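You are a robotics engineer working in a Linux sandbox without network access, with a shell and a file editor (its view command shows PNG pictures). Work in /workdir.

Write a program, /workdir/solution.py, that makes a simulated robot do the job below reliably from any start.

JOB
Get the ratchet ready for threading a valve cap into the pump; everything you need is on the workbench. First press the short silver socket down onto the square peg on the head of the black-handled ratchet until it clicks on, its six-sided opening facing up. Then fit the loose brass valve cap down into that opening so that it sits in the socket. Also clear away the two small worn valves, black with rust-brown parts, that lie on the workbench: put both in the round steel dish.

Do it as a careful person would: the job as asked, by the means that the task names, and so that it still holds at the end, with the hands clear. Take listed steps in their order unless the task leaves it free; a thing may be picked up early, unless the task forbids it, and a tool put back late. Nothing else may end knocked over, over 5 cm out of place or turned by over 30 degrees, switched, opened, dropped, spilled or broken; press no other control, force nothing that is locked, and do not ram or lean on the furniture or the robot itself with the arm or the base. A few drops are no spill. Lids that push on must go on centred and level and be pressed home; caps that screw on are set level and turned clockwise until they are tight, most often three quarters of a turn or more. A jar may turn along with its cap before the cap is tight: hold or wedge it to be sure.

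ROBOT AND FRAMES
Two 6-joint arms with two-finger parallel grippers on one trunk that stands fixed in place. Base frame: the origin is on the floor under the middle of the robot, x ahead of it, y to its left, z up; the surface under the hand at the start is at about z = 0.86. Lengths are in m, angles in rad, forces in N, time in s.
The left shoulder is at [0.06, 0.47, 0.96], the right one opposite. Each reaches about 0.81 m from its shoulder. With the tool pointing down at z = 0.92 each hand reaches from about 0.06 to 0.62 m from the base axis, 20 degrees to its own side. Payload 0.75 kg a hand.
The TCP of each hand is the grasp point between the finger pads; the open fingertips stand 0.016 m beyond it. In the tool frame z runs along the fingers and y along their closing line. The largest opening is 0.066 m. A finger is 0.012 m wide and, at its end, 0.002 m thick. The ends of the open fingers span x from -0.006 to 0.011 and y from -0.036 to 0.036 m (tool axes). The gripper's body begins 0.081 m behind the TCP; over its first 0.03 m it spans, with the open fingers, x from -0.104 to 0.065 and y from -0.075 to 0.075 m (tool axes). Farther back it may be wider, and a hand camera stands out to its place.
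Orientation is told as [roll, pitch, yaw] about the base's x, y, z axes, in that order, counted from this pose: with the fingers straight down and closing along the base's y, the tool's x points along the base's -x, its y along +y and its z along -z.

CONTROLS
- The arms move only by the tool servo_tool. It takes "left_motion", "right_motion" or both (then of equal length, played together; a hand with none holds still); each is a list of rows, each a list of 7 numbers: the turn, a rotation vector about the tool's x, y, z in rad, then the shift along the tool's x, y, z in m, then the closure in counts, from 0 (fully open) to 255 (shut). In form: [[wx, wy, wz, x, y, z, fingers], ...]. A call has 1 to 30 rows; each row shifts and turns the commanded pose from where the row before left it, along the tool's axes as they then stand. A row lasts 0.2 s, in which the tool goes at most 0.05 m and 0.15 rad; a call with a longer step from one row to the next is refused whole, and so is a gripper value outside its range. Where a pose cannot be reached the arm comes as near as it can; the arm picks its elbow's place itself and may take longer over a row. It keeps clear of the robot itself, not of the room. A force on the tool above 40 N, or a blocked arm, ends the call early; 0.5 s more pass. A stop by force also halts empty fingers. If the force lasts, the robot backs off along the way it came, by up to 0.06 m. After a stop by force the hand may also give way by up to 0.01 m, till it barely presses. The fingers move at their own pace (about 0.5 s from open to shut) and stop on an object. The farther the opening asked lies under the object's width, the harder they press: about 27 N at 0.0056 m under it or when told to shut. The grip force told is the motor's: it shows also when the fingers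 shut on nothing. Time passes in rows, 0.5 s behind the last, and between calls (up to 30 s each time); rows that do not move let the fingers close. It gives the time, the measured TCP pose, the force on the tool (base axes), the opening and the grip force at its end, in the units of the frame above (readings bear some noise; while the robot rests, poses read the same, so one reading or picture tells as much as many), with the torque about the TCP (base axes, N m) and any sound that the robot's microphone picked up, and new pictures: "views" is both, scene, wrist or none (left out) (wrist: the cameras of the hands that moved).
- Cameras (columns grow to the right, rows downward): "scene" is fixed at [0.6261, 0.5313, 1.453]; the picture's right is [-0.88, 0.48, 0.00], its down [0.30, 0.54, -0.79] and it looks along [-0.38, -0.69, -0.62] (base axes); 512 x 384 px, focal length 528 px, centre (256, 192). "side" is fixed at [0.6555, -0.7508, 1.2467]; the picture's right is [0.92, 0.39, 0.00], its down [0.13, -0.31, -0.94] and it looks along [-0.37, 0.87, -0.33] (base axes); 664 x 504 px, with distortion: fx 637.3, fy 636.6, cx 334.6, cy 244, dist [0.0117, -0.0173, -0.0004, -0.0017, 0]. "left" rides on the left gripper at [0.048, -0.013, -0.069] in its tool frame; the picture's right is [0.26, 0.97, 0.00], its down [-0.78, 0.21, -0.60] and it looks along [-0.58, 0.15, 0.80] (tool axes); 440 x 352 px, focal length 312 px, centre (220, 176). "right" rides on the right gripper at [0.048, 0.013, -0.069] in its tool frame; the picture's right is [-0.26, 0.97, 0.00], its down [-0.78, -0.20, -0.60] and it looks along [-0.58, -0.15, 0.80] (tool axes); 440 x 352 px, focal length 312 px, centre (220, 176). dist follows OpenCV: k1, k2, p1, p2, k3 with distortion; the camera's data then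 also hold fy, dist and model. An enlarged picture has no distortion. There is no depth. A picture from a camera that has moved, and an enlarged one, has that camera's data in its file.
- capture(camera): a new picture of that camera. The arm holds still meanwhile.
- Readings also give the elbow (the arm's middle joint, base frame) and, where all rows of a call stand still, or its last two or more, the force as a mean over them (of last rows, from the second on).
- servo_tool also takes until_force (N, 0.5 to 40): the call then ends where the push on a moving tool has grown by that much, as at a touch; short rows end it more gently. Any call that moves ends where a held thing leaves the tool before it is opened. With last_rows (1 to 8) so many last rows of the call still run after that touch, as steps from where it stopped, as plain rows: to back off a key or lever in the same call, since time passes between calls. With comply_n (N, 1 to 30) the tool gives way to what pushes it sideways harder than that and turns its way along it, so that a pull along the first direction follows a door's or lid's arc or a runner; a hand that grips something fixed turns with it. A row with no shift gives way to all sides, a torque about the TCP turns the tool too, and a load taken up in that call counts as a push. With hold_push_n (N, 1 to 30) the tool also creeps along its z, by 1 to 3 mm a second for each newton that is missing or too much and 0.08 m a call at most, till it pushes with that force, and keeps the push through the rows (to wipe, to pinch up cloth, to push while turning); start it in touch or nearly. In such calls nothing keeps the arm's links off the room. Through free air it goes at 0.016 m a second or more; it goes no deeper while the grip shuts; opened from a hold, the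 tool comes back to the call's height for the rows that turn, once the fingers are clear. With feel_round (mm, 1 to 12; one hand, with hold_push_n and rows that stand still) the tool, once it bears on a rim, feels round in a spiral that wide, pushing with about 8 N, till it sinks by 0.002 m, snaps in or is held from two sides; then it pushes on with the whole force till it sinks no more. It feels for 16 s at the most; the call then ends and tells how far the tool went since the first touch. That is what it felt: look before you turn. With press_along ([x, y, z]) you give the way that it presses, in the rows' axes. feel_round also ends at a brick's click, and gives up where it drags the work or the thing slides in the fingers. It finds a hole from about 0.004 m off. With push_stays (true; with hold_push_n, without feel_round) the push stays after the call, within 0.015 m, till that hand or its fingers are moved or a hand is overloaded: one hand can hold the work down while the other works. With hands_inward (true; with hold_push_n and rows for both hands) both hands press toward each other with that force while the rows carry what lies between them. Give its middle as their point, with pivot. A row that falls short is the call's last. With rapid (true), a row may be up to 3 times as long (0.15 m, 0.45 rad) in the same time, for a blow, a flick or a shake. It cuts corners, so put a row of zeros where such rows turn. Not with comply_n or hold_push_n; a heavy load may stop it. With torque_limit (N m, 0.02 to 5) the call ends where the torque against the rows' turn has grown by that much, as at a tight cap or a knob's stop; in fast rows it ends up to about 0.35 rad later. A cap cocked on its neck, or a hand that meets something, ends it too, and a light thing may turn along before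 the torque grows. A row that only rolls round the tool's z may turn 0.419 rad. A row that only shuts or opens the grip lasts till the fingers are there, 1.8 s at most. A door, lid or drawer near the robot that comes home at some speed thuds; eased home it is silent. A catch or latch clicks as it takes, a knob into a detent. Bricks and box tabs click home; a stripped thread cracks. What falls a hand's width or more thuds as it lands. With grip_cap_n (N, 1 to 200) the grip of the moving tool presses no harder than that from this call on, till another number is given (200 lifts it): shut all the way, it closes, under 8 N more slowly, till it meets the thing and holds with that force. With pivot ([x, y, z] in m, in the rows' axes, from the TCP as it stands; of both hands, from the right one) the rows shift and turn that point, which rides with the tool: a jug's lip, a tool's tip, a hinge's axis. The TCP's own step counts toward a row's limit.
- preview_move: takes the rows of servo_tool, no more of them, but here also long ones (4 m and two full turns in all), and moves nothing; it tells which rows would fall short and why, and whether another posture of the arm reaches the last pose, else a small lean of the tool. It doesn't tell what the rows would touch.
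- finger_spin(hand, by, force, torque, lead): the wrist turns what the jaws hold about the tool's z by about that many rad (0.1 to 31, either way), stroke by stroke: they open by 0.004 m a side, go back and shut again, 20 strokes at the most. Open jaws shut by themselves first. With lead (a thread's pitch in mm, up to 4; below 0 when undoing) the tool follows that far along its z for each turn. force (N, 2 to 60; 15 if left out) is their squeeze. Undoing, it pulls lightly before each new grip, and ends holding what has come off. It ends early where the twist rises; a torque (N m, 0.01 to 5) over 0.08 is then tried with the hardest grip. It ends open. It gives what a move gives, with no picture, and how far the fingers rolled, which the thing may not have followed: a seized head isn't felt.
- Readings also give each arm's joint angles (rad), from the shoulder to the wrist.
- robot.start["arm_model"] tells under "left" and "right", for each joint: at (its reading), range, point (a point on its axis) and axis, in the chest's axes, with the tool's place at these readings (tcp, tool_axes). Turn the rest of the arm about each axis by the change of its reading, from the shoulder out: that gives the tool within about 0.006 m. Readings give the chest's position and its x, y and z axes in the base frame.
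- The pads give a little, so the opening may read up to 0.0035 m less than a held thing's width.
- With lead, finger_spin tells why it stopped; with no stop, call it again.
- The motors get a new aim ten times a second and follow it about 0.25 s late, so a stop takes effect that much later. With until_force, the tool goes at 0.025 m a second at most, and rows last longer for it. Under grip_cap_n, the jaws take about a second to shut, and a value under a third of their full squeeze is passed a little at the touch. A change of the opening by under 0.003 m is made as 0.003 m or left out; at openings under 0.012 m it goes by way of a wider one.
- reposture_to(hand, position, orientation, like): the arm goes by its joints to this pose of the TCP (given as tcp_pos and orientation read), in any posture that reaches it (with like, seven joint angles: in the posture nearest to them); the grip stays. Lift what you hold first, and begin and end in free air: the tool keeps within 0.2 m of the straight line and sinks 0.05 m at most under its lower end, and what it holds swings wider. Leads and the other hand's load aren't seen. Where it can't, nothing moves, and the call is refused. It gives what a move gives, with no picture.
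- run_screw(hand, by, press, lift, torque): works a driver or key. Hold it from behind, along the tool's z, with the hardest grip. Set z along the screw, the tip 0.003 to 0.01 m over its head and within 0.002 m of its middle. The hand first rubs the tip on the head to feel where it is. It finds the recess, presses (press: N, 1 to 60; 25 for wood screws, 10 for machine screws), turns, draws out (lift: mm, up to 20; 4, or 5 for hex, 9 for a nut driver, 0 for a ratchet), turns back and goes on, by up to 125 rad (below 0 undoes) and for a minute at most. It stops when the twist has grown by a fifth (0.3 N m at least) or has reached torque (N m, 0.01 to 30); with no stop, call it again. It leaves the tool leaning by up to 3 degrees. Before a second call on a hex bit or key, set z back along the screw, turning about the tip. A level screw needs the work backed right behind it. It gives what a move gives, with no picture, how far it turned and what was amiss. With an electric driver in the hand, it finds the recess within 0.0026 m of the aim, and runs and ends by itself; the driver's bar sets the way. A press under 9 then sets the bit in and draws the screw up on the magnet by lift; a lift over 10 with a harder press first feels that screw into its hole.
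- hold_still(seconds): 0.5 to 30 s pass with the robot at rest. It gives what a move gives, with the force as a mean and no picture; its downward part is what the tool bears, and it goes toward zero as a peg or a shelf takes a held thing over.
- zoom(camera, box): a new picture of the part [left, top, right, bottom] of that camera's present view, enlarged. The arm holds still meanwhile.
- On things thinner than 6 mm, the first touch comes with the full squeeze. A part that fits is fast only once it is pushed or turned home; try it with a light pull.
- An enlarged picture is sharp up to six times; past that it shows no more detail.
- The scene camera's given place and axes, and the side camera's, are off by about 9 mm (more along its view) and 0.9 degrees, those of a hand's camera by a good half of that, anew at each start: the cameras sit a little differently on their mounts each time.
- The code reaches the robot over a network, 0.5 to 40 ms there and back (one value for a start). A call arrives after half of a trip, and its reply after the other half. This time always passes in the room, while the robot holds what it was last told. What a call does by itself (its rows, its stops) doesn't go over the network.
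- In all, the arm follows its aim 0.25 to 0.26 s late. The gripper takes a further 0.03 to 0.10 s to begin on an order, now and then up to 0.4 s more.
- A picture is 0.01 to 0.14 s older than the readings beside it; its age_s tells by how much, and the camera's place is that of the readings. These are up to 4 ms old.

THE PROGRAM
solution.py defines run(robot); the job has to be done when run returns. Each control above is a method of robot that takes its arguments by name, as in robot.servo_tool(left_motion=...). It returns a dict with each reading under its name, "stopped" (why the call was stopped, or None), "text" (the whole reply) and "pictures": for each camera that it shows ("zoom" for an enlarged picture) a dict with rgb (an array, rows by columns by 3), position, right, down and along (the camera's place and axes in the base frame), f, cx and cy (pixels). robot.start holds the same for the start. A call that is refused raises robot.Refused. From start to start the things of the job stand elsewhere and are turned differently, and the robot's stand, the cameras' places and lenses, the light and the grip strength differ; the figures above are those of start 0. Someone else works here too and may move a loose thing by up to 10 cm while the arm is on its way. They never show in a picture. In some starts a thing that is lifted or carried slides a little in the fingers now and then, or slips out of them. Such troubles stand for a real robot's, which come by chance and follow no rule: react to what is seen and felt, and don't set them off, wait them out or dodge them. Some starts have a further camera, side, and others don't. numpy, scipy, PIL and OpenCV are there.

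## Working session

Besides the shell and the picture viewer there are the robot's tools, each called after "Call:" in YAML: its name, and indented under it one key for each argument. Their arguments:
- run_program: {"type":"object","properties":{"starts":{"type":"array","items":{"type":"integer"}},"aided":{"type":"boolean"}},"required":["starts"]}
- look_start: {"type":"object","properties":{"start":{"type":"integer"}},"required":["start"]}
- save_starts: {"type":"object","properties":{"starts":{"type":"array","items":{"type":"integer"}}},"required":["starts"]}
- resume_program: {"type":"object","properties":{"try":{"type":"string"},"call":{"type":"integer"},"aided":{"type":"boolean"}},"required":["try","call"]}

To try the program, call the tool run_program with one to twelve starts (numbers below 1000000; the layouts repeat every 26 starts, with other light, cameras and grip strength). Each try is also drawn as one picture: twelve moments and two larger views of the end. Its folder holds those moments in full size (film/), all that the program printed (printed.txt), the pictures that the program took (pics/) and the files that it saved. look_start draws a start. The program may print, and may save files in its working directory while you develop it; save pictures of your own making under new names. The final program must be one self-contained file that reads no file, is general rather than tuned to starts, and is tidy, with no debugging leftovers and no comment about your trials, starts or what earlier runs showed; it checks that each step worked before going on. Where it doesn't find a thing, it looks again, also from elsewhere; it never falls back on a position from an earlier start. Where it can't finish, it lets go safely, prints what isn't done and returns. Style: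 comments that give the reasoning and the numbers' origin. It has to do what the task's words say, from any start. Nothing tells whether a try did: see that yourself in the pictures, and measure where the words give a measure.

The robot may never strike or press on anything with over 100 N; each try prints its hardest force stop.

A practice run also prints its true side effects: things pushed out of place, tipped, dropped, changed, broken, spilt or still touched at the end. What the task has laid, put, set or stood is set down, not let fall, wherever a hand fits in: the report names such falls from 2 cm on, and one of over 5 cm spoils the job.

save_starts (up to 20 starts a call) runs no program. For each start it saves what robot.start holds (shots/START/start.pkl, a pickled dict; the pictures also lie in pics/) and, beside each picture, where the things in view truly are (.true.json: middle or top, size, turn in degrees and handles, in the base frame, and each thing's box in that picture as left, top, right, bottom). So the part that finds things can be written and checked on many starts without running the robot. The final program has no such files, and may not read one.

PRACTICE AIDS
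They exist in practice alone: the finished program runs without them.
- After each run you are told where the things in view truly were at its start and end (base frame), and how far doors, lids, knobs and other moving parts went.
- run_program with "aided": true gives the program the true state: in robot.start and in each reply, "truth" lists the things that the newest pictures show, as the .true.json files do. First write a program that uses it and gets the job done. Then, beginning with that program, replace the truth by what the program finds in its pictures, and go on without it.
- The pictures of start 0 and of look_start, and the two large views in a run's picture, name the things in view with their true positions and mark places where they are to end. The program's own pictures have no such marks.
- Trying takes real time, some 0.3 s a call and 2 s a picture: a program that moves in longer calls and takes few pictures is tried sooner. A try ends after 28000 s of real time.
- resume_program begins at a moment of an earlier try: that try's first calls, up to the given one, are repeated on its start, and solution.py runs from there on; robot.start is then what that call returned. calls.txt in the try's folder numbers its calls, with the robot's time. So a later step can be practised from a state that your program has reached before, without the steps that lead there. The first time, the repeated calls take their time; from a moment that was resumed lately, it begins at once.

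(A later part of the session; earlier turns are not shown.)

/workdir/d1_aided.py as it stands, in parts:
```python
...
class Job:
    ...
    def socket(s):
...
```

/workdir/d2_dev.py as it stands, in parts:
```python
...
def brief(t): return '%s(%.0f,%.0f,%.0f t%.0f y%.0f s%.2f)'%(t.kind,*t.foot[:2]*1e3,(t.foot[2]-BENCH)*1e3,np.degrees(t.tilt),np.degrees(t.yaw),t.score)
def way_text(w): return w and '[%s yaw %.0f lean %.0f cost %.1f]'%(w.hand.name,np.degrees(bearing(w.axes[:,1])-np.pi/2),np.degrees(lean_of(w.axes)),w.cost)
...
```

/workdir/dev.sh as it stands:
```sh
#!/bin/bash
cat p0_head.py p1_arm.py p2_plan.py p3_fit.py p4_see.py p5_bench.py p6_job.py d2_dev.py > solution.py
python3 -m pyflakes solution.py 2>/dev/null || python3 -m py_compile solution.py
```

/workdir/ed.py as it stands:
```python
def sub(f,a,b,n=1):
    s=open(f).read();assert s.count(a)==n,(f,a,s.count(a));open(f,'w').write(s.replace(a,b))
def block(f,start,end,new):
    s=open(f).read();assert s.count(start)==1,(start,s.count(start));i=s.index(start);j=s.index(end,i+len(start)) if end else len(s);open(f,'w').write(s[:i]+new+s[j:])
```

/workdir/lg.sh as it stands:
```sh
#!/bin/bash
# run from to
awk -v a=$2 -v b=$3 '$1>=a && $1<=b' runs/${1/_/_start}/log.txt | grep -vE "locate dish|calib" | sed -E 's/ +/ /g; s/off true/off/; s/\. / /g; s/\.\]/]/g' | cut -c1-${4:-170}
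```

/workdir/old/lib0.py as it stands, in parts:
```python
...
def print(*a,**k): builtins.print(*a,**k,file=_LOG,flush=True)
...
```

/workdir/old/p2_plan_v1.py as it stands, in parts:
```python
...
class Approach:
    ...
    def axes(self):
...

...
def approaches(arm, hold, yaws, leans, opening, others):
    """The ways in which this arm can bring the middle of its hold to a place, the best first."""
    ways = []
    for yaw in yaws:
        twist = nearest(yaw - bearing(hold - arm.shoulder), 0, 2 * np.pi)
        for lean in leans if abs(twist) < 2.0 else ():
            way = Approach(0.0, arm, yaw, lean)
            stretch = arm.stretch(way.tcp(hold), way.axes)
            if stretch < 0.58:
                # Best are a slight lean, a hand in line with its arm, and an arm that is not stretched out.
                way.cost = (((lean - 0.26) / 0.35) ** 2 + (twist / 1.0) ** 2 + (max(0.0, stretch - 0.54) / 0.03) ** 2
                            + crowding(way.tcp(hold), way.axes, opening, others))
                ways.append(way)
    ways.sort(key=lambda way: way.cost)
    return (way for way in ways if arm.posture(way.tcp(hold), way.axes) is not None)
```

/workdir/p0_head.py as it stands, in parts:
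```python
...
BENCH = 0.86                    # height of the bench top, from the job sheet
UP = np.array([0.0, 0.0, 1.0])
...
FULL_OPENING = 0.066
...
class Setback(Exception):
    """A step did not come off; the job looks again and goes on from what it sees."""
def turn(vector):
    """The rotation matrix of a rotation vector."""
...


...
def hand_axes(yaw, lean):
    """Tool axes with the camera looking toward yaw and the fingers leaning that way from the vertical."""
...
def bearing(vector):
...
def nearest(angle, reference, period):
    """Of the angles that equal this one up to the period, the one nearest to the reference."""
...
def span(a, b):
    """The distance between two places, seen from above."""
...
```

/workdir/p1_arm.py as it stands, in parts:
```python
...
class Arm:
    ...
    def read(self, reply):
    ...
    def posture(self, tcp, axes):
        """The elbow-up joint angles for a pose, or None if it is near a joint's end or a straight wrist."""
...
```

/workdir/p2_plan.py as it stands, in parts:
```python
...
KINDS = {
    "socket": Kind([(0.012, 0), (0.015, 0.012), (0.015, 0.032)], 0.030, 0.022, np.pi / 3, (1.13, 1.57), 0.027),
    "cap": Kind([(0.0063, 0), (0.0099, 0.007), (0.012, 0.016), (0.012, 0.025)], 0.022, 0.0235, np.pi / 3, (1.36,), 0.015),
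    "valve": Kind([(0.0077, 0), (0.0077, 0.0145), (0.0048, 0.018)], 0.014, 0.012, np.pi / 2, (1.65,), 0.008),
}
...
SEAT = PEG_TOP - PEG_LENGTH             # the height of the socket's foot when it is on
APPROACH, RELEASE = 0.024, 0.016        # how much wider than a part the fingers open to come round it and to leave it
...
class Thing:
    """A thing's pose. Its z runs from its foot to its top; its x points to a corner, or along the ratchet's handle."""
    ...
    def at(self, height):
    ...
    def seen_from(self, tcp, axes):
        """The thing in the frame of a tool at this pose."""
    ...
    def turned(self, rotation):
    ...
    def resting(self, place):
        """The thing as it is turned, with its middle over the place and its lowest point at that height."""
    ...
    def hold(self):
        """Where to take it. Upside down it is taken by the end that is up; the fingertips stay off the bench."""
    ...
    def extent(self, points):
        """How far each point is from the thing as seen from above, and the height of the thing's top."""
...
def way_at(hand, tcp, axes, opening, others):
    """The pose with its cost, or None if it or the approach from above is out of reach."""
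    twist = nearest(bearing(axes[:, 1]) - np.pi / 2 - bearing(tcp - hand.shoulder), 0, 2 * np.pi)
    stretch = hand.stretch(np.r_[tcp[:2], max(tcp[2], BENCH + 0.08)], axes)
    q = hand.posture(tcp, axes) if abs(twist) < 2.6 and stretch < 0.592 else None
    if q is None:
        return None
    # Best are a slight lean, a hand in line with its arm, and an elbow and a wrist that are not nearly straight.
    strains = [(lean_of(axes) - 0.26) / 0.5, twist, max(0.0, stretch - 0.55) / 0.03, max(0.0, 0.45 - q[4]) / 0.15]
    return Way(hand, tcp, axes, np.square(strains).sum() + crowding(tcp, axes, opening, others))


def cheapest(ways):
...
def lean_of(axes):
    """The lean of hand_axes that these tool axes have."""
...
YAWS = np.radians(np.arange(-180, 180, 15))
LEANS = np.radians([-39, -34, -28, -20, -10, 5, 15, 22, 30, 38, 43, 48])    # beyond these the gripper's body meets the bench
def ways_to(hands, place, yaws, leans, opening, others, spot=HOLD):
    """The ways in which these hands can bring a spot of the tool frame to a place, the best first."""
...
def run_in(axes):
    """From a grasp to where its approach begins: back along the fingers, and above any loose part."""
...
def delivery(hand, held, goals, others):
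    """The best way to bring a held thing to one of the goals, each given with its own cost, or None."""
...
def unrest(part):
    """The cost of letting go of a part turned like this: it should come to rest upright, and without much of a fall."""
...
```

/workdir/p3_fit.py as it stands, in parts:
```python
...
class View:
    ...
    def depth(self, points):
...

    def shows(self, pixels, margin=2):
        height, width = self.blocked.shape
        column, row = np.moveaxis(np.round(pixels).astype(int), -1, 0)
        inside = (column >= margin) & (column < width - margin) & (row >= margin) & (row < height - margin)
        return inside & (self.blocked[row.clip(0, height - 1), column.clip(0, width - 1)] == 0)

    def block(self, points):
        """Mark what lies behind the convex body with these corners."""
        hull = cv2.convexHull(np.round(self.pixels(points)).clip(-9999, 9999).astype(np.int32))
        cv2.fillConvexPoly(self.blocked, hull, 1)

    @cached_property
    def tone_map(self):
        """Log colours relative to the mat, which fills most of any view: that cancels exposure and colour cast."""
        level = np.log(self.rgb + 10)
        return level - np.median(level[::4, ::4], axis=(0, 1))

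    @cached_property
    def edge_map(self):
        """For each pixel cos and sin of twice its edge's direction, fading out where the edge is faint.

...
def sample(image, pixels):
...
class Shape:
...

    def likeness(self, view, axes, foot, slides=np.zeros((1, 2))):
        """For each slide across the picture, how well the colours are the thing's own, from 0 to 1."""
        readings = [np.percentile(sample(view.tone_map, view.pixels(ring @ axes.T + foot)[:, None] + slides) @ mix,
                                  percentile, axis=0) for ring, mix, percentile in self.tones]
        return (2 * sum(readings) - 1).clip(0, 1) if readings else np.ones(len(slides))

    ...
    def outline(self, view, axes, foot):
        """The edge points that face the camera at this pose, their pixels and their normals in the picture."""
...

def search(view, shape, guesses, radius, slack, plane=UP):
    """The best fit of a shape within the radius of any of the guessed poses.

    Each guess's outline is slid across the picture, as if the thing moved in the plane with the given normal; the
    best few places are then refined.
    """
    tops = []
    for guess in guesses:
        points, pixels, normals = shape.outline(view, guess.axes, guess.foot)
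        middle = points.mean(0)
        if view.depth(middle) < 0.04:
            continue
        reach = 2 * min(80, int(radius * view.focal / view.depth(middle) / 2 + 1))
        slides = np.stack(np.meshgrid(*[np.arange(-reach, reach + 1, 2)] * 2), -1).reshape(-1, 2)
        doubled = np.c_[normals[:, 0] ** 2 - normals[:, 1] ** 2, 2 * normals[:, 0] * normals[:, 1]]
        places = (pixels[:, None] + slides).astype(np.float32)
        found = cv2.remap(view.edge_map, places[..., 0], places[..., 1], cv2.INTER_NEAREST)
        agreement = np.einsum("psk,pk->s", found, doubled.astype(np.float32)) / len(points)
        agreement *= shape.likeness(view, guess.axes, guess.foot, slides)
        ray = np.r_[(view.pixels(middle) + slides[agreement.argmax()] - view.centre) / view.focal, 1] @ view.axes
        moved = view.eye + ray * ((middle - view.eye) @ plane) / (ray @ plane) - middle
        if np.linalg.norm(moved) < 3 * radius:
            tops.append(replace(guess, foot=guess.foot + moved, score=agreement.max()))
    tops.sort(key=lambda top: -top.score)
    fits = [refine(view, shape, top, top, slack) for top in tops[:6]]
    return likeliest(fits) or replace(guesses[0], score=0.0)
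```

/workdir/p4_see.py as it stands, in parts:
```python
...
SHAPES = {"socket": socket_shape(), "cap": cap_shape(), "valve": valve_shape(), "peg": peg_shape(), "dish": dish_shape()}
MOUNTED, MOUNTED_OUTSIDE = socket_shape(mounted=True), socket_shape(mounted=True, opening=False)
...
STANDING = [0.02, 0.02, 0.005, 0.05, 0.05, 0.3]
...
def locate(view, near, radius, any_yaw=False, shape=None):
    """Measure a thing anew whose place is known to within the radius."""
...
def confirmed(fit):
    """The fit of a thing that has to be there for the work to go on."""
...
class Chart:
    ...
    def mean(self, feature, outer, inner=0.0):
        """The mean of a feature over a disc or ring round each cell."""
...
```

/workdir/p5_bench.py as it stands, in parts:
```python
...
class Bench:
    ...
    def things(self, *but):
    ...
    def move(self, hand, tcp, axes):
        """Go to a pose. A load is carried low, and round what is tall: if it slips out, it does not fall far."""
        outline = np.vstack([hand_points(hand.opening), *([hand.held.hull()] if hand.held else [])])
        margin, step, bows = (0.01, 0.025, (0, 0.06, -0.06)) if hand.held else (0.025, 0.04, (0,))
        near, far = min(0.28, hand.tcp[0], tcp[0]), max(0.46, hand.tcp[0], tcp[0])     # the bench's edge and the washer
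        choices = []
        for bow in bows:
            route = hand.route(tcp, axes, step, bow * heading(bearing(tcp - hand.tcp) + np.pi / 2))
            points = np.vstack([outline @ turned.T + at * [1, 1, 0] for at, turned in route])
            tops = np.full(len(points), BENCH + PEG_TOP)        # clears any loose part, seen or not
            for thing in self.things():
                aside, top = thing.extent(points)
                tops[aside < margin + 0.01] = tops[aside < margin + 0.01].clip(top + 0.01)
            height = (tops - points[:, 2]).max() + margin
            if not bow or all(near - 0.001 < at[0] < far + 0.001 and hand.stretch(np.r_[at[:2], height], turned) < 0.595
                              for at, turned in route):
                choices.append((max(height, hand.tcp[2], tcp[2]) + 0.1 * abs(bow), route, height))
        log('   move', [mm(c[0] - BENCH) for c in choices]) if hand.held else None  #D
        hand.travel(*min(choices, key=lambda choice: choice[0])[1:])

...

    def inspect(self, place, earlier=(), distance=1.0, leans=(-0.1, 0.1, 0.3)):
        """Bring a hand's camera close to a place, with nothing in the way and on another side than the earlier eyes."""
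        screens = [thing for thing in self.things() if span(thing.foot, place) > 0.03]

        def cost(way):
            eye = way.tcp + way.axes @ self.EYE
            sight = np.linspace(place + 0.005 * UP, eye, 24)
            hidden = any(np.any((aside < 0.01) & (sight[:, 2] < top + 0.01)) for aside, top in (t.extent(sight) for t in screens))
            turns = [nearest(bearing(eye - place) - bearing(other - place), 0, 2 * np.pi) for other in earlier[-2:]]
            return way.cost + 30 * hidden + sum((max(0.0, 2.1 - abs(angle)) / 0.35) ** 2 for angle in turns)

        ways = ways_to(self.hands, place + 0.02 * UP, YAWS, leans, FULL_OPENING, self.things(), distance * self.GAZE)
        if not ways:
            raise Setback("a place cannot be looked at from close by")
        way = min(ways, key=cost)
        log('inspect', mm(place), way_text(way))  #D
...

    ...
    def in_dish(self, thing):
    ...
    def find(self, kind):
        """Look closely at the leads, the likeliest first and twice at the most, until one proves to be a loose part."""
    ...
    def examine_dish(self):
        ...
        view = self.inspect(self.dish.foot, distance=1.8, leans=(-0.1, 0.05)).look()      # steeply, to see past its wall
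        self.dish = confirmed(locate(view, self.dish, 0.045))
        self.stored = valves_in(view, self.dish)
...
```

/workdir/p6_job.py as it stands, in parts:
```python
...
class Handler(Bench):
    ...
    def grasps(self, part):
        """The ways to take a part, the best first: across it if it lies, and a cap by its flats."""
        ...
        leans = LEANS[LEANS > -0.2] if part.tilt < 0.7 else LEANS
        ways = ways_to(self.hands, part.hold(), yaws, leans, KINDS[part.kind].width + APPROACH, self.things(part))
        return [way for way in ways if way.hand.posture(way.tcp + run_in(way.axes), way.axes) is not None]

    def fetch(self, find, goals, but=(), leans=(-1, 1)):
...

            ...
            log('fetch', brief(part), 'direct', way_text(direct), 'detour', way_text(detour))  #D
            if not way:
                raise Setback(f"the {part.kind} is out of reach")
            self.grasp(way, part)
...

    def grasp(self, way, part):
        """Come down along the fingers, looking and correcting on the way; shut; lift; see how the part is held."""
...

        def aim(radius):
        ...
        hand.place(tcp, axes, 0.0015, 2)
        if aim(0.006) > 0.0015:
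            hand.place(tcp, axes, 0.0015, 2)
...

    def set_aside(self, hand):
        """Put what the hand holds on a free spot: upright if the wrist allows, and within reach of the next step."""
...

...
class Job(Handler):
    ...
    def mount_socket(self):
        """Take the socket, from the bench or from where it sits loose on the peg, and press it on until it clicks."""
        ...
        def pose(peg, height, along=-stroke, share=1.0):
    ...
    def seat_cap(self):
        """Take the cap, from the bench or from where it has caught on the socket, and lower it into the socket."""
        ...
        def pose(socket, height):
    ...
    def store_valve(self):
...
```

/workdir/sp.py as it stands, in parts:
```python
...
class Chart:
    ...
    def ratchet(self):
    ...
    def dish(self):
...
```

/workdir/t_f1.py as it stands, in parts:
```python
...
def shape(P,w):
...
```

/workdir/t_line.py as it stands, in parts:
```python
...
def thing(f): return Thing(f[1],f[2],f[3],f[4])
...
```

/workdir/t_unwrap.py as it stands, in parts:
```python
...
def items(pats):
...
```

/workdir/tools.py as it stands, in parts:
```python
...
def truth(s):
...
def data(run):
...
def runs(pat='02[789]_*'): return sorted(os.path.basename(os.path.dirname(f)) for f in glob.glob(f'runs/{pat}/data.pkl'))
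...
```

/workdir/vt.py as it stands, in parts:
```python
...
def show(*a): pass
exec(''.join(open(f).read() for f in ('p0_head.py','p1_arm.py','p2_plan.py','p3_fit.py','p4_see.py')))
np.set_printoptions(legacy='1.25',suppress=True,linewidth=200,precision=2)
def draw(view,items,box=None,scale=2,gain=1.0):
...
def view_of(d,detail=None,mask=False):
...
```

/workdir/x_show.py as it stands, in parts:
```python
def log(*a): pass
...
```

```bash
cd /workdir && ./dev.sh; ./lg.sh 046_25 225 440 150 | grep -vE "vantage|notice|press|move|survey|stored" | cut -c1-130 | head -50;  ./lg.sh 046_21 165 215 | cut -c1-130; grep -h "locate dish" runs/046_start21/log.txt | sed -E 's/ +/ /g' | cut -c1-120 | tail -22
```

```text
 225 inspect [497.9 -42.1 860 ] [right yaw 15 lean 17 cost 0.4]
 228 #67 identify valve(478,-55,-1 t2 y29 s0.63) d [ 7.9 -0.5 -1.1] | off [ -2 -10 -1] tilt 0
 228 #68 locate valve(478,-55,-1 t3 y31 s0.63) d [0.3 0.2 0 ] | off [ -2 -10 -1] tilt 0
 228 fetch valve(478,-55,-1 t3 y31 s0.63) direct [left yaw -45 lean 43 cost 9.5] detour [left yaw -45 lean 43 cost 6.8]
 239 #69 locate valve(474,-56,5 t3 y36 s0.67) d [-3.8 -0.5 6.3] | off [ -6 -11 5] tilt 0
 239 #70 locate valve(470,-52,8 t3 y36 s0.71) d [-4.1 3.5 2.5] | off [-10 -7 8] tilt 0
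 241 #71 locate valve(470,-53,8 t3 y36 s0.69) d [ 0.2 -0.3 0.4] | off [-10 -8 8] tilt 0
 241 #72 locate valve(470,-52,8 t3 y37 s0.70) d [-0.3 0.4 0.3] | off [-10 -7 8] tilt 0
 245 #73 locate valve(475,-56,4 t4 y35 s0.68) d [ 4.8 -4.1 -4.6] | off [ -6 -11 4] tilt 0
 248 opening 0.0154
 249 aside [left yaw -60 lean 48 cost 16.4] valve(471,-141,1 t8 y20 s0.68)
 257 inspect [ 470 -140 860] [right yaw 45 lean 17 cost 0.0]
 268 #75 identify valve(482,-135,-6 t1 y13 s0.62) d [10.1 8.4 -5.7] | off [ 5 -2 -6] tilt 0
 268 #76 locate valve(476,-140,1 t4 y14 s0.65) d [-6.1 -4.3 7 ] | off [-1 -7 1] tilt 0
 268 fetch valve(476,-140,1 t4 y14 s0.65) direct [right yaw 0 lean 30 cost 10.2] detour [right yaw 0 lean 30 cost 22.3]
 276 #77 locate valve(475,-145,1 t3 y10 s0.61) d [-0.8 -5.1 -0.3] | off [ -2 -12 1] tilt 0
 276 #78 locate valve(475,-145,1 t2 y9 s0.66) d [-0.1 -0.3 -0 ] | off [ -2 -12 1] tilt 0
 282 #79 locate valve(464,-148,-7 t2 y10 s0.00) d [-11 -2.8 -7.6] | off [-13 -15 -7] tilt 0
 282 SETBACK the valve is not where it was
 312 inspect [ 338.7 -120.9 856.7] [right yaw 45 lean 3 cost 0.2]
 318 inspect [ 496.6 -127.3 860 ] [right yaw -30 lean 17 cost 3.2]
 322 #88 identify valve(471,-143,-2 t1 y16 s0.67) d [ 5.2 -4.7 -1.6] | off [ -6 -10 -2] tilt 0
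 322 #89 locate valve(471,-143,-1 t1 y15 s0.68) d [-0.4 0.2 0.6] | off [ -6 -10 -1] tilt 0
 322 fetch valve(471,-143,-1 t1 y15 s0.68) direct [right yaw 0 lean 30 cost 9.7] detour [right yaw 0 lean 30 cost 11.5]
 329 #90 locate valve(473,-146,2 t1 y7 s0.60) d [ 2.4 -3.4 3.2] | off [ -4 -13 2] tilt 0
 329 #91 locate valve(474,-146,1 t0 y8 s0.64) d [ 1.1 0.1 -0.8] | off [ -3 -13 1] tilt 0
 334 #92 locate valve(461,-149,-5 t0 y9 s0.00) d [-12.9 -3.2 -6.8] | off [-16 -16 -5] tilt 0
 334 SETBACK the valve is not where it was
 364 inspect [ 339 -121 859.1] [right yaw 45 lean 3 cost 0.2]
 368 inspect [ 495.7 -129.6 860 ] [right yaw 60 lean 17 cost 8.1]
 372 #101 identify valve(478,-132,2 t2 y19 s0.61) d [2 3.6 1.7] | off [2 1 2] tilt 0
 372 #102 locate valve(475,-138,8 t3 y14 s0.66) d [-3.4 -5.5 6.2] | off [-2 -5 8] tilt 0
 372 fetch valve(475,-138,8 t3 y14 s0.66) direct [right yaw 0 lean 30 cost 7.1] detour [right yaw 0 lean 30 cost 9.3]
 380 #103 locate valve(475,-144,0 t3 y10 s0.61) d [ 0.1 -6.7 -7.6] | off [ -2 -12 0] tilt 0
 380 #104 locate valve(475,-145,0 t3 y9 s0.65) d [-0.1 -0.2 0.2] | off [ -2 -12 0] tilt 0
 383 #105 locate valve(476,-145,1 t2 y9 s0.66) d [ 1.1 -0.5 0.1] | off [ -1 -12 1] tilt 0
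 383 #106 locate valve(476,-145,1 t2 y9 s0.66) d [-0.1 0 0.1] | off [ -1 -12 1] tilt 0
 387 #107 locate valve(464,-148,-7 t2 y10 s0.00) d [-11.5 -3 -8.1] | off [-12 -15 -7] tilt 0
 387 SETBACK the valve is not where it was
 418 inspect [ 338.9 -117 860.8] [right yaw 45 lean 3 cost 0.2]
 423 inspect [ 462.2 -142.2 860 ] [right yaw 15 lean 6 cost 0.4]
 426 #116 identify valve(475,-141,-2 t1 y12 s0.71) d [ 8.2 1.9 -2.1] | off [-2 -8 -2] tilt 0
 426 #117 locate valve(472,-141,2 t2 y12 s0.74) d [-3 -0.4 4.3] | off [-5 -8 2] tilt 0
 426 fetch valve(472,-141,2 t2 y12 s0.74) direct [right yaw 60 lean 30 cost 12.5] detour [right yaw 60 lean 38 cost 12.0]
 435 #118 locate valve(481,-133,4 t3 y14 s0.63) d [9.1 8.5 1.6] | off [ 4 -0 4] tilt 0
 435 #119 locate valve(481,-133,4 t4 y13 s0.66) d [-0.6 -0.2 0.3] | off [ 4 -0 4] tilt 0
 437 #120 locate valve(480,-133,5 t5 y14 s0.67) d [-1.2 0.1 0.5] | off [ 3 -0 4] tilt 0
 437 #121 locate valve(479,-133,5 t5 y14 s0.67) d [-0.3 -0.1 0.2] | off [ 3 -1 5] tilt 0
 173 #53 locate peg(378,88,9 t0 y49 s0.00) d [19 30.7 9.4] | off [16 47 9] tilt None
 173 #54 locate socket(364,63,23 t2 y-1 s0.49) d [4.6 5.5 1.1] | off [ 1 22 1] tilt 0
 173 #55 locate socket(361,59,28 t4 y-2 s0.54) d [-2.7 -4.4 5.3] | off [-2 18 6] tilt 0
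 173 #56 cap_on cap(358,56,44 t5 y-176 s0.65) d [-2.7 -2.8 15.3] | off [-3 18 6] tilt 6
 173 cap depth 16.6 tilt 4
 173 inspect [ 477.3 -186.6 847.1] [right yaw 30 lean 3 cost 0.2]
 177 SETBACK the dish is not where it was
 204 survey ratchet(381,63,0 t0 y96 s0.29) dish(478,-184,-14 t3 y0 s0.80) valve(455,41,0 t0 y0 s1.00) valve(410,223,0 t0 y0 s1.00)
 204 inspect [ 478.3 -184.2 846 ] [right yaw 30 lean 3 cost 0.2]
 209 SETBACK the dish is not where it was
 235 #70 locate dish(292,-342,-7 t1 y-2 s0.31) d [16.9 38.8 -7.4] | off true [-156. -129. -7.] tilt 0
 235 #70 locate dish(477,-190,-12 t2 y2 s0.84) d [-11. 7.6 -11.9] | off true [ 30. 23. -12.] tilt 0
 235 #70 locate dish(467,-183,7 t1 y1 s0.70) d [-7.8 -2.2 6.5] | off true [20. 30. 6.] tilt 0
 235 #70 locate dish(472,-176,-1 t2 y1 s0.68) d [-15.6 4.4 -0.5] | off true [25. 36. -0.] tilt 0
 235 #70 locate dish(463,-186,8 t1 y-2 s0.50) d [-25.2 5.4 8.2] | off true [15. 27. 8.] tilt 0
 235 #70 locate dish(585,-178,7 t1 y3 s0.31) d [41.1 -9.8 7. ] | off true [138. 35. 7.] tilt 0
 240 #71 locate dish(472,-197,-4 t1 y1 s0.55) d [-5.4 -7.5 8.4] | off true [25. 16. -4.] tilt 0
 268 #80 locate dish(465,-202,3 t2 y0 s0.49) d [-6.5 -4.8 6.8] | off true [19. 11. 3.] tilt 0
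 282 #81 locate dish(467,-198,0 t1 y2 s0.59) d [-4.8 -1.4 3.9] | off true [20. 14. 0.] tilt 0
 348 #94 locate dish(456,-206,1 t1 y4 s0.61) d [-11.4 -8. 0.5] | off true [8. 7. 1.] tilt 0
 385 #100 locate dish(478,-185,-14 t3 y-0 s0.75) d [ -7.2 -3.9 -14.3] | off true [ 30. 27. -14.] tilt 0
 385 #100 locate dish(463,-188,6 t0 y-2 s0.73) d [-6.6 -3.9 5.7] | off true [16. 25. 6.] tilt 0
 385 #100 locate dish(468,-181,4 t1 y1 s0.66) d [-18.4 1.6 4.4] | off true [21. 32. 4.] tilt 0
 416 #107 locate dish(258,-194,-1 t0 y1 s0.38) d [-14.3 -13.3 -0.5] | off true [-190. 19. -0.] tilt 0
 416 #107 locate dish(478,-185,-12 t2 y-1 s0.79) d [-10.4 1.7 -11.5] | off true [ 31. 28. -12.] tilt 0
 416 #107 locate dish(461,-180,5 t1 y0 s0.69) d [-14.5 -2. 5.4] | off true [13. 33. 5.] tilt 0
 416 #107 locate dish(473,-173,1 t2 y2 s0.67) d [-19.7 6.7 0.9] | off true [26. 40. 1.] tilt 0
 448 #114 locate dish(477,-189,-13 t2 y0 s0.82) d [ -7.7 7.5 -12.8] | off true [ 30. 23. -13.] tilt 0
 448 #114 locate dish(468,-186,2 t1 y-1 s0.70) d [-3.5 -1.4 1.7] | off true [21. 27. 2.] tilt 0
 448 #114 locate dish(471,-182,2 t1 y0 s0.71) d [-14. 1.2 1.5] | off true [24. 31. 2.] tilt 0
 448 #114 locate dish(462,-192,7 t3 y-0 s0.47) d [-21.2 13.4 7.5] | off true [14. 22. 7.] tilt 0
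 452 #115 locate dish(472,-197,-5 t2 y0 s0.55) d [-4.9 -8.3 7.6] | off true [26. 15. -5.] tilt 0
```

```bash
cd /workdir && grep -nE "^ +(177|209|390|421) " runs/046_start21/log.txt | cut -c1-120; python3 sv.py 046_21 57f 64f 101f 108f 046_25 78 79 107 046_10 60
```

```text
98:  177 SETBACK the dish is not where it was
108:  209 SETBACK the dish is not where it was
169:  390 SETBACK the dish is not where it was
178:  421 SETBACK the dish is not where it was
```

View /workdir/m.png

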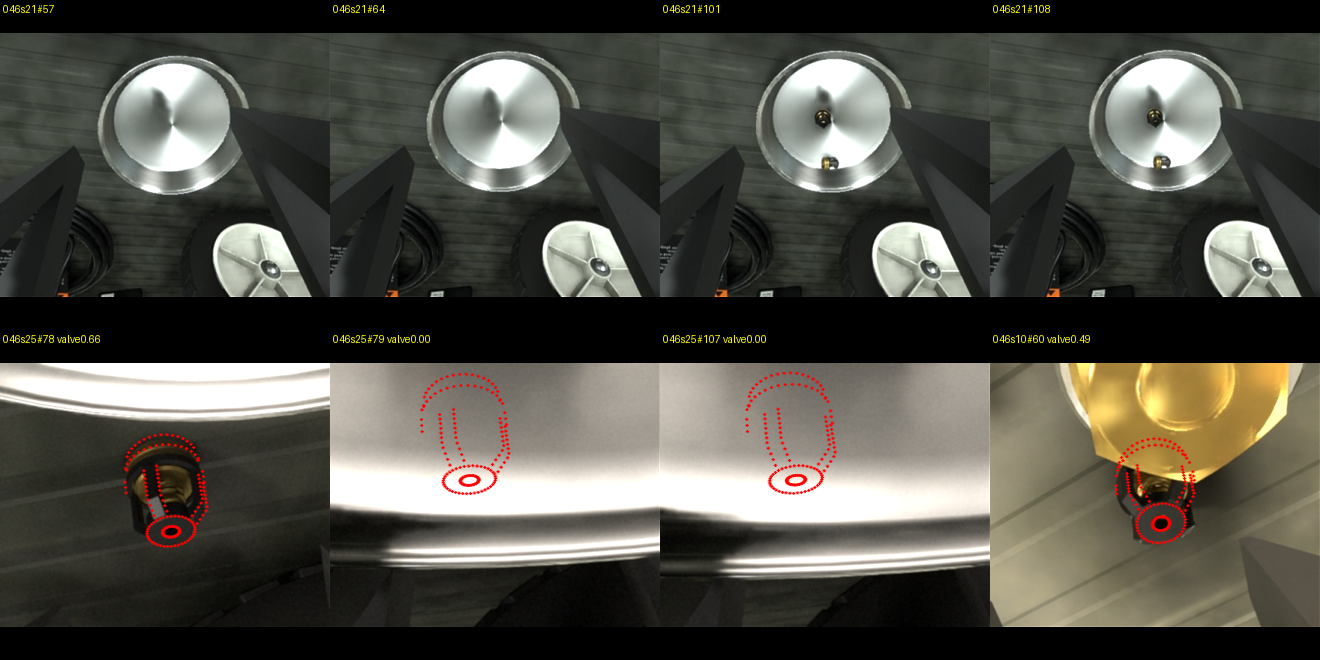

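```bash
cd /workdir && cat > t_dish4.py <<'EOF'
exec(open('vt.py').read())
D=data('046_start21')
for i in (57,64,71,101,108,115):
    d=D[i];v=view_of(d);out=[]
    for z in (-14,-7,0,7,14):
        g=Thing('dish',np.array([0.478,-0.185,BENCH+z/1000]));f=search(v,SHAPES['dish'],[g],0.045,STANDING)
        out.append('%d:(%.0f %.0f %.0f t%.0f) %.2f'%(z,*(f.foot-[0,0,BENCH])*1e3,np.degrees(f.tilt),f.score))
    print(i,' '.join(out))
f=locate(view_of(D[57]),Thing('dish',np.array([0.478,-0.185,BENCH])),0.045)
Image.fromarray(draw(view_of(D[57]),[f],(110,10,350,240),4)).save('m.png')
EOF
python3 t_dish4.py
```

```text
57 -14:(452 -203 -14 t0) 0.25 -7:(449 -205 -7 t0) 0.21 0:(447 -205 1 t1) 0.21 7:(464 -198 4 t2) 0.49 14:(461 -199 12 t1) 0.37
64 -14:(454 -206 -15 t0) 0.25 -7:(450 -207 -7 t0) 0.21 0:(446 -206 1 t0) 0.19 7:(464 -198 5 t2) 0.49 14:(461 -199 13 t1) 0.35
71 -14:(453 -205 -14 t0) 0.26 -7:(449 -206 -7 t0) 0.21 0:(447 -206 0 t1) 0.21 7:(465 -198 3 t1) 0.54 14:(461 -199 12 t1) 0.34
101 -14:(452 -205 -14 t1) 0.21 -7:(449 -207 -7 t1) 0.22 0:(446 -206 -1 t0) 0.20 7:(442 -206 7 t1) 0.22 14:(461 -198 13 t1) 0.33
108 -14:(451 -205 -14 t1) 0.25 -7:(450 -206 -7 t0) 0.23 0:(446 -207 -1 t0) 0.17 7:(442 -207 7 t0) 0.22 14:(461 -199 12 t1) 0.32
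115 -14:(453 -205 -14 t1) 0.26 -7:(450 -205 -7 t0) 0.24 0:(445 -205 -0 t0) 0.20 7:(465 -198 5 t1) 0.32 14:(459 -200 12 t0) 0.37
```

View /workdir/m.png

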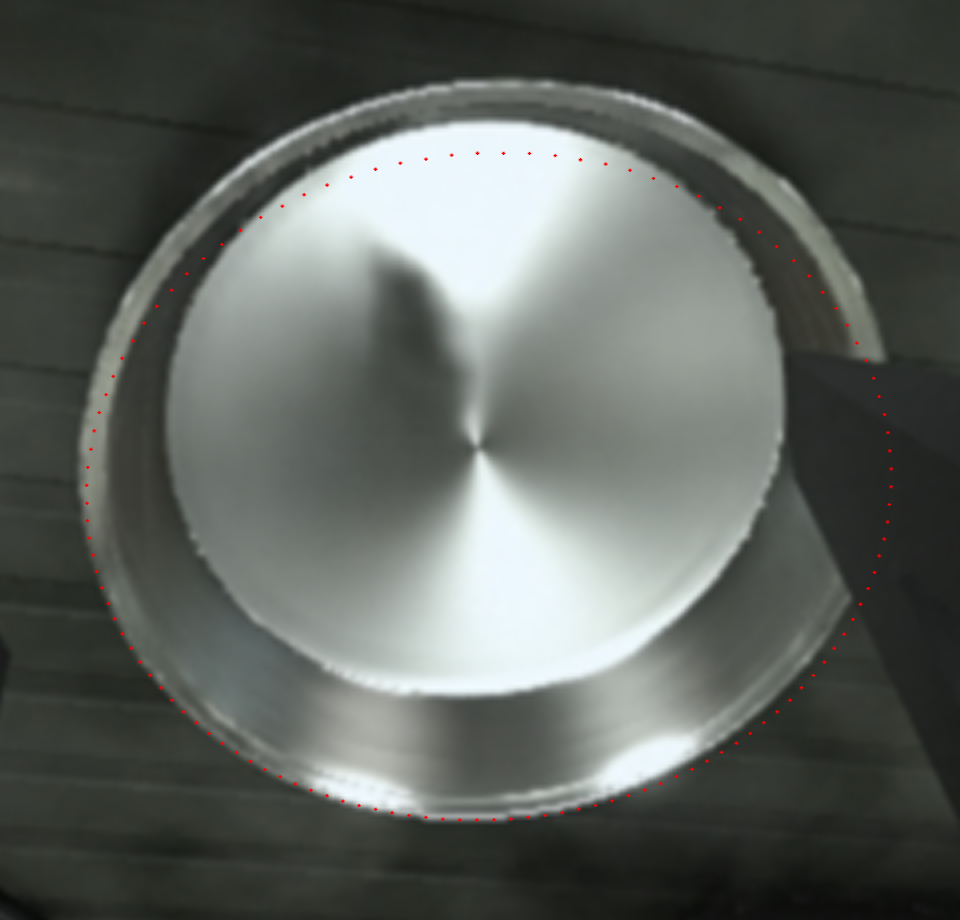

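```bash
cd /workdir && cp p3_fit.py old/p3_before_sweep.py && cat > e2.py <<'EOF'
from ed import *
sub('p3_fit.py','''    def shows(self, pixels, margin=2):''','''    def sweep(self, image, points, moves, interpolation=cv2.INTER_LINEAR):
        """What an image of this view has at each of the points (rows) after each of the moves (columns)."""
        seen, moves = (np.float32(vectors @ self.axes.T) for vectors in (points - self.eye, moves))
        scale = float(self.focal) / np.maximum(seen[:, 2:] + moves[:, 2], 1e-3)
        columns, rows = (float(self.centre[k]) + scale * (seen[:, k, None] + moves[:, k]) for k in (0, 1))
        return cv2.remap(image, columns, rows, interpolation)

    def shows(self, pixels, margin=2):''')
block('p3_fit.py','    def likeness(self','    @cached_property\n    def table','''    def likeness(self, view, axes, foot, moves=np.zeros((1, 3))):
        """For each move from this pose, how well the colours are the thing's own, from 0 to 1."""
        readings = [np.percentile(view.sweep(view.tone_map, ring @ axes.T + foot, moves) @ mix, percentile, axis=0)
                    for ring, mix, percentile in self.tones]
        return (2 * sum(readings) - 1).clip(0, 1) if readings else np.ones(len(moves))

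''')
block('p3_fit.py','    Each guess\'s outline is slid','    tops.sort(','''    Each guess is moved about in the plane with the given normal, in steps of two pixels; the best few places are
    then refined.
    """
    tops = []
    for guess in guesses:
        points, _, normals = shape.outline(view, guess.axes, guess.foot)
        middle = points.mean(0)
        if view.depth(middle) < 0.04:
            continue
        reach = min(80, int(radius * view.focal / view.depth(middle) / 2 + 1))
        pixels = view.pixels(middle) + 2 * np.mgrid[-reach:reach + 1, -reach:reach + 1].reshape(2, -1).T
        rays = np.c_[(pixels - view.centre) / view.focal, np.ones(len(pixels))] @ view.axes
        moves = view.eye + rays * ((middle - view.eye) @ plane / (rays @ plane))[:, None] - middle
        moves = moves[np.linalg.norm(moves, axis=1) < 1.5 * radius]
        doubled = np.float32([normals[:, 0] ** 2 - normals[:, 1] ** 2, 2 * normals[:, 0] * normals[:, 1]])
        agreement = np.einsum("psk,kp->s", view.sweep(view.edge_map, points, moves, cv2.INTER_NEAREST), doubled)
        agreement *= shape.likeness(view, guess.axes, guess.foot, moves) / len(points)
        tops.append(replace(guess, foot=guess.foot + moves[agreement.argmax()], score=agreement.max()))
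''')
EOF
python3 e2.py && python3 t_dish4.py && cat > t_sweep.py <<'EOF'
exec(open('vt.py').read())
import time
src=open('old/p3_before_sweep.py').read();G=dict(globals());exec(src[src.index('def search'):].replace('def search','def search_old').replace('shape.likeness(view, guess.axes, guess.foot, slides)','old_like(shape,view, guess.axes, guess.foot, slides)'),globals())
def old_like(self, view, axes, foot, slides):
    readings = [np.percentile(sample(view.tone_map, view.pixels(ring @ axes.T + foot)[:, None] + slides) @ mix, percentile, axis=0) for ring, mix, percentile in self.tones]
    return (2 * sum(readings) - 1).clip(0, 1) if readings else np.ones(len(slides))
new=search;res={};tm={0:0,1:0}
for r in runs('046_*')[:8]:
    for d in data(r):
        for f in d['fits']:
            if f[0]!='locate' or 'depth' not in d or f[1]=='dish': continue
            half=d['depth']*176/d['pic']['f']-0.024
            if half<0.012: continue
            v=view_of(d,mask=True);sh={'out':MOUNTED_OUTSIDE,'on':MOUNTED}.get(f[7]);near=Thing(f[1],f[5],f[6]);o=[]
            for k,s in enumerate((search_old,new)):
                search=s;t0=time.time();o.append(locate(v,near,half,f[1]=='peg',sh).score);tm[k]+=time.time()-t0
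            res.setdefault((f[1],f[7]),[]).append(o)
for k,o in res.items():
    o=np.array(o);print(k,len(o),o.mean(0),[tuple(x) for x in o.round(2).tolist() if abs(x[0]-x[1])>0.07][:14])
print(tm)
EOF
python3 t_sweep.py
```

```text
57 -14:(480 -196 -11 t2) 0.51 -7:(466 -198 -7 t1) 0.50 0:(465 -199 1 t1) 0.64 7:(463 -200 3 t1) 0.66 14:(455 -200 11 t1) 0.62
64 -14:(479 -195 -10 t2) 0.47 -7:(466 -202 -5 t1) 0.57 0:(466 -199 1 t1) 0.63 7:(461 -201 5 t3) 0.82 14:(456 -200 10 t1) 0.62
71 -14:(480 -196 -11 t2) 0.52 -7:(466 -198 -8 t1) 0.51 0:(464 -199 2 t2) 0.69 7:(461 -200 6 t2) 0.64 14:(456 -200 10 t2) 0.66
101 -14:(469 -197 -13 t3) 0.53 -7:(466 -198 -10 t3) 0.63 0:(465 -199 1 t1) 0.63 7:(460 -200 5 t3) 0.83 14:(455 -200 11 t1) 0.63
108 -14:(470 -197 -13 t3) 0.53 -7:(466 -197 -8 t1) 0.53 0:(458 -201 0 t2) 0.65 7:(460 -201 5 t4) 0.82 14:(455 -200 11 t1) 0.60
115 -14:(479 -196 -11 t2) 0.51 -7:(465 -198 -9 t1) 0.52 0:(464 -199 1 t2) 0.69 7:(460 -200 4 t4) 0.83 14:(455 -200 10 t1) 0.65
('peg', None) 42 [0.37 0.43] [(0.16, 0.33), (0.0, 0.09), (0.0, 0.3), (0.05, 0.28), (0.15, 0.3), (0.0, 0.21), (0.21, 0.37), (0.1, 0.33), (0.73, 0.65), (0.1, 0.26), (0.17, 0.25), (0.26, 0.34), (0.18, 0.36)]
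('socket', None) 18 [0.64 0.64] []
('socket', 'out') 24 [0.5 0.5] [(0.52, 0.61)]
('cap', None) 8 [0.64 0.64] []
('socket', 'on') 8 [0.49 0.5 ] [(0.36, 0.47)]
('valve', None) 27 [0.64 0.62] [(0.51, 0.26), (0.6, 0.52)]
{0: 29.698779106140137, 1: 15.718711376190186}
```

```bash
cd /workdir && cat > e2.py <<'EOF'
from ed import *
# (b) stretch
sub('p2_plan.py','''abs(twist) < 2.6 and stretch < 0.592 else None''','''abs(twist) < 2.6 and stretch < 0.585 else None''')
sub('p2_plan.py','''    # Best are a slight lean, a hand in line with its arm, and an elbow and a wrist that are not nearly straight.
''','''    # Best are a slight lean, a hand in line with its arm, and an elbow and a wrist that are not nearly straight.
    # Near full stretch the joints' friction reads as a force on the tool, enough to stop a move.
''')
sub('p2_plan.py','max(0.0, stretch - 0.55) / 0.03','max(0.0, stretch - 0.55) / 0.017')
sub('p5_bench.py','turned) < 0.595','turned) < 0.572')
# (a) sight
block('p5_bench.py','    def inspect(self','        way = min(ways, key=cost)','''    def hidden(self, place, tcp, axes):
        """Whether a known thing stands between a place and the camera of a hand at this pose."""
        sight = np.linspace(place + 0.005 * UP, tcp + axes @ self.EYE, 24)
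        screens = (thing.extent(sight) for thing in self.things() if span(thing.foot, place) > 0.03)
        return any(np.any((aside < 0.01) & (sight[:, 2] < top + 0.01)) for aside, top in screens)

    def inspect(self, place, earlier=(), distance=1.0, leans=(-0.1, 0.1, 0.3)):
        """Bring a hand's camera close to a place, with nothing in the way and on another side than the earlier eyes."""
        def cost(way):
            side = bearing(way.tcp + way.axes @ self.EYE - place)
            turns = [nearest(side - bearing(eye - place), 0, 2 * np.pi) for eye in earlier[-2:]]
            sameness = sum((max(0.0, 2.1 - abs(angle)) / 0.35) ** 2 for angle in turns)
            return way.cost + sameness + 30 * self.hidden(place, way.tcp, way.axes)

        look_with = partial(ways_to, self.hands, place + 0.02 * UP, YAWS, opening=FULL_OPENING, others=self.things(),
                            spot=distance * self.GAZE)
        ways = look_with(leans) or look_with((0.5, 0.7))        # leaning more, a hand sees farther
        if not ways:
            raise Setback("a place cannot be looked at from close by")
''')
sub('p5_bench.py','''        self.dish = confirmed(locate(view, self.dish, 0.045))''','''        self.dish = confirmed(locate(view, Thing("dish", np.r_[self.dish.foot[:2], BENCH]), 0.06))''')
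block('p6_job.py','        ways = ways_to(self.hands, part.hold()','    def grasp(self','''        ways = []
        for way in ways_to(self.hands, part.hold(), yaws, leans, KINDS[part.kind].width + APPROACH, self.things(part)):
            start = way.tcp + run_in(way.axes)
            if way.hand.posture(start, way.axes) is not None:
                blind = 30 * self.hidden(part.foot, start, way.axes) + 4 * self.hidden(part.foot, way.tcp, way.axes)
                ways.append(replace(way, cost=way.cost + blind))
        return sorted(ways, key=lambda way: way.cost)

    def fetch(self, find, goals, but=(), leans=(-1, 1)):
        """Take up the part that find gives, in a way that can bring it to one of its goals; return the hand.

        If there is no good way, because the part has fallen over or is too far off, it is first set down anew.
        """
        for detours in range(4):
            part = find()
            ways, direct, tried = self.grasps(part), None, set()
            for way in ways:
                # The goals come in several yaws, so that of the ways with one hand and lean only the best counts.
                lean = round(lean_of(way.axes), 2)
                if leans[0] < lean < leans[1] and (way.hand, lean) not in tried and not (direct and way.cost > direct.cost):
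                    tried.add((way.hand, lean))
                    end = delivery(way.hand, part.seen_from(way.tcp, way.axes), goals(part), self.things(part, *but))
                    direct = cheapest([direct, end and replace(way, cost=way.cost + end.cost)])
            best = cheapest([direct, *(self.detour(part, ways, hand, 3 + 10 * detours) for hand in self.hands)])
            log('fetch', brief(part), 'direct', way_text(direct), 'best', way_text(best))  #D
            if not best:
                raise Setback(f"the {part.kind} is out of reach")
            self.grasp(best, part)
            if best is direct:
                return best.hand
            self.set_aside(best.hand)
        raise Setback("a part cannot be brought into a good place")

    def detour(self, part, ways, hand, surcharge):
        """The best of the ways for this hand to take a part that is then to be set aside, with the cost of both."""
        def cost(way):
            return way.cost + min(unrest(part.turned(hand_axes(0, lean) @ way.axes.T)) for lean in LEANS)

        way = min((way for way in ways if way.hand is hand), key=cost, default=None)
        end = way and self.refuge(hand, part.seen_from(way.tcp, way.axes), part.foot, self.things(part))
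        return end and replace(way, cost=way.cost + end.cost + surcharge)

''')
sub('p6_job.py','if aim(0.006) > 0.0015:','if not self.hidden(part.foot, tcp, axes) and aim(0.006) > 0.0015:')
block('p6_job.py','    def set_aside','        if not way:\n            raise Setback("there is no room','''    def refuge(self, hand, held, start, others):
        """The best way to put a held part on a free spot: upright if the wrist allows, and in reach of the next step."""
        gaps = np.min([thing.extent(self.SPOTS)[0] for thing in others], axis=0)
        free = [not self.in_dish(Thing("spot", spot)) for spot in self.SPOTS] & (gaps > 0.03)
        costs = ((0.06 - gaps).clip(0) / 0.015) ** 2 + (np.hypot(*(self.SPOTS - start)[:, :2].T) / 0.3) ** 2
        target = (self.dish if held.kind == "valve" else self.ratchet).foot
        finishers = [other for other in self.hands if span(other.shoulder, target) < 0.6] or self.hands
        goals = []
        for lean in LEANS:
            part = held.turned(hand_axes(0, lean))
            # Standing a part up takes a steep lean, for which it has to be well within the arm's reach.
            takers, reach = (finishers, 0.54) if part.tilt < 0.7 else ([hand], 0.42)
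            excess = np.min([np.hypot(*(self.SPOTS - taker.shoulder)[:, :2].T) for taker in takers], axis=0) - reach
            total = unrest(part) + costs + (excess.clip(0) / 0.03) ** 2
            goals += [(total[spot], part.turned(turn(yaw * UP)).resting(self.SPOTS[spot]))
                      for spot in np.flatnonzero(free)[np.argsort(total[free])[:40:2]] for yaw in YAWS[::2]]
        return delivery(hand, held, goals, others)

    def set_aside(self, hand):
        way = self.refuge(hand, hand.held, hand.tcp, self.things())
''')
EOF
python3 e2.py && ./dev.sh && cat t_plan.py | head -40
```

```text
import time
exec(open('p0_head.py').read()+open('p1_arm.py').read()+open('p2_plan.py').read())
import tools
class Rb: pass
NM={'wrench socket':'socket','brass valve cap':'cap','worn valve':'valve','steel parts dish':'dish','ratchet wrench drive':'ratchet'}
for s in range(26):
    rb=Rb();rb.start=tools.start(s);A=[Arm(rb,'left'),Arm(rb,'right')]
    T=[Thing(NM[t['name']],np.r_[t['centre'][:2],BENCH],np.radians(t.get('yaw',90))) for t in tools.truth(s) if t['name'] in NM]
    o=[];t0=time.time()
    peg=[t for t in T if t.kind=='ratchet'][0]
    for t in sorted(T,key=lambda t:t.kind):
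        if t.kind not in KINDS: continue
        k=KINDS[t.kind];oth=[u for u in T if u is not t]
        if t.kind=='valve': oth=[u for u in oth if u.kind not in('socket','cap')]+[Thing('socket',peg.foot+[0,0,0.033])]
        yaws=ALL_YAWS if t.kind=='valve' else t.yaw+np.arange(6)*np.pi/3
        b=[next(approaches(a,t.foot+k.grip_height*UP,yaws,ALL_LEANS,k.width+0.024,oth),None) for a in (A if t.kind=='valve' else A[:1])]
        o.append(t.kind[0]+':'+'/'.join('--' if w is None else '%.1f y%d l%d'%(w.cost,round(np.degrees(nearest(w.yaw,0,2*np.pi))),round(np.degrees(w.lean))) for w in b))
    print(s,' | '.join(o),'%.1fs'%(time.time()-t0))
```

```bash
cd /workdir && cat > t_plan2.py <<'EOF'
import time,tools
exec(''.join(open(f).read() for f in ('p0_head.py','p1_arm.py','p2_plan.py','p3_fit.py','p4_see.py','p5_bench.py','p6_job.py')))
class Rb: pass
class Stop(Exception): pass
OUT=[]
def log(*a):
    if a[0]=='fetch': OUT.append(a[3]+('' if a[3]==a[5] else '>'+a[5]) if a[3] else 'None>'+str(a[5]));raise Stop
def brief(t): return ''
def way_text(w): return w and '%s%.0f/%.0f c%.0f'%(w.hand.name[0],np.degrees(bearing(w.axes[:,1])-np.pi/2),np.degrees(lean_of(w.axes)),w.cost)
NM={'wrench socket':'socket','brass valve cap':'cap','worn valve':'valve','steel parts dish':'dish','ratchet wrench drive':'ratchet'}
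for s in range(26):
    rb=Rb();rb.start=tools.start(s);j=Job(rb);t0=time.time();OUT.clear()
    T=[Thing(NM[t['name']],np.r_[t['centre'][:2],BENCH],turn(np.radians(t.get('yaw',90))*UP),1.0) for t in tools.truth(s) if t['name'] in NM]
    K=lambda k:[t for t in T if t.kind==k]
    j.ratchet,j.dish=K('ratchet')[0],K('dish')[0];left=K('socket')+K('cap')+K('valve')
    while left:
        t=left.pop(0);j.leads=list(left);j.find=lambda k:(t,None);j.find_socket=lambda:t;j.keys=[np.pi/6]
        try:
            if t.kind=='socket': j.mount_socket()
            elif t.kind=='cap': j.socket=Thing('socket',j.ratchet.foot+SEAT*UP);j.seat_cap()
            else: j.cap=Thing('cap',j.socket.at(0.015));j.store_valve()
        except Stop: pass
    print(s,' | '.join(OUT),'%.1fs'%(time.time()-t0))
EOF
python3 t_plan2.py
```

```text
0 l-15/15 c1 | l-52/38 c2 | r45/15 c0 | r-255/38 c9>l-30/5 c7 3.0s
1 l-75/22 c1 | l-34/22 c0 | r45/15 c0 | r0/30 c3 2.6s
2 l-30/15 c0 | l-57/15 c0 | r60/15 c1 | r90/43 c8>l-45/15 c6 2.9s
3 l-45/15 c0 | r5/38 c2 | r-240/30 c6 | r45/15 c0 2.9s
4 l-15/15 c0 | l-36/38 c1 | r-15/38 c8 | r60/15 c0 2.5s
5 l-45/15 c0 | l-8/15 c0 | r60/15 c0 | r15/30 c4 2.7s
6 l-15/15 c1 | l-61/30 c1 | r75/15 c0 | r60/48 c11>l-45/15 c5 3.1s
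7 l-30/15 c0 | l-42/30 c1 | r-255/30 c6 | r60/22 c0 3.2s
8 l-45/15 c0 | l18/5 c2 | r0/30 c5 | r75/22 c0 2.8s
9 l-30/15 c0 | l-17/15 c0 | r75/15 c0 | r-225/30 c12>l-135/43 c9 3.0s
10 l-30/15 c0 | l-57/15 c0 | r-255/22 c1 | r60/43 c13>l-45/15 c5 2.7s
11 l-30/15 c0 | r39/15 c0 | r45/15 c0 | r60/30 c2 2.6s
12 l-30/22 c1 | l-14/15 c0 | r45/15 c0 | r45/22 c0 2.3s
13 l-30/15 c0 | l-27/38 c4 | r60/15 c0 | r75/48 c14>l-45/15 c5 2.8s
14 l-30/22 c0 | l-155/22 c4 | r90/22 c3 | r45/22 c0 3.3s
15 l-30/15 c0 | r29/22 c0 | r0/30 c3 | r-240/30 c8 3.5s
16 l-60/22 c0 | l-19/15 c0 | r60/22 c0 | r-225/30 c4 3.2s
17 l-15/15 c0 | l-29/15 c0 | l-120/43 c13>l0/5 c6 | r60/48 c9>l-45/15 c4 2.9s
18 l-30/15 c1 | l-39/30 c1 | r60/30 c1 | r45/15 c0 2.5s
19 l-30/15 c0 | l-72/15 c0 | r0/30 c4 | r45/15 c0 2.9s
20 l-30/15 c0 | l-58/43 c3 | r45/22 c1 | r0/38 c6 3.6s
21 l-60/22 c1 | l-52/38 c1 | r60/22 c1 | None>l0/-10 c9 2.8s
22 l-15/15 c0 | l-65/15 c0 | r0/30 c6>l-60/38 c5 | r60/15 c0 2.6s
23 l-30/15 c1 | l-14/15 c0 | r45/15 c0 | r60/30 c1 2.6s
24 l-45/15 c0 | l-50/15 c0 | r-255/30 c2 | r15/38 c6>l-30/38 c5 2.9s
25 l-30/15 c0 | l6/15 c1 | l-45/30 c4 | l-45/43 c9 3.5s
```

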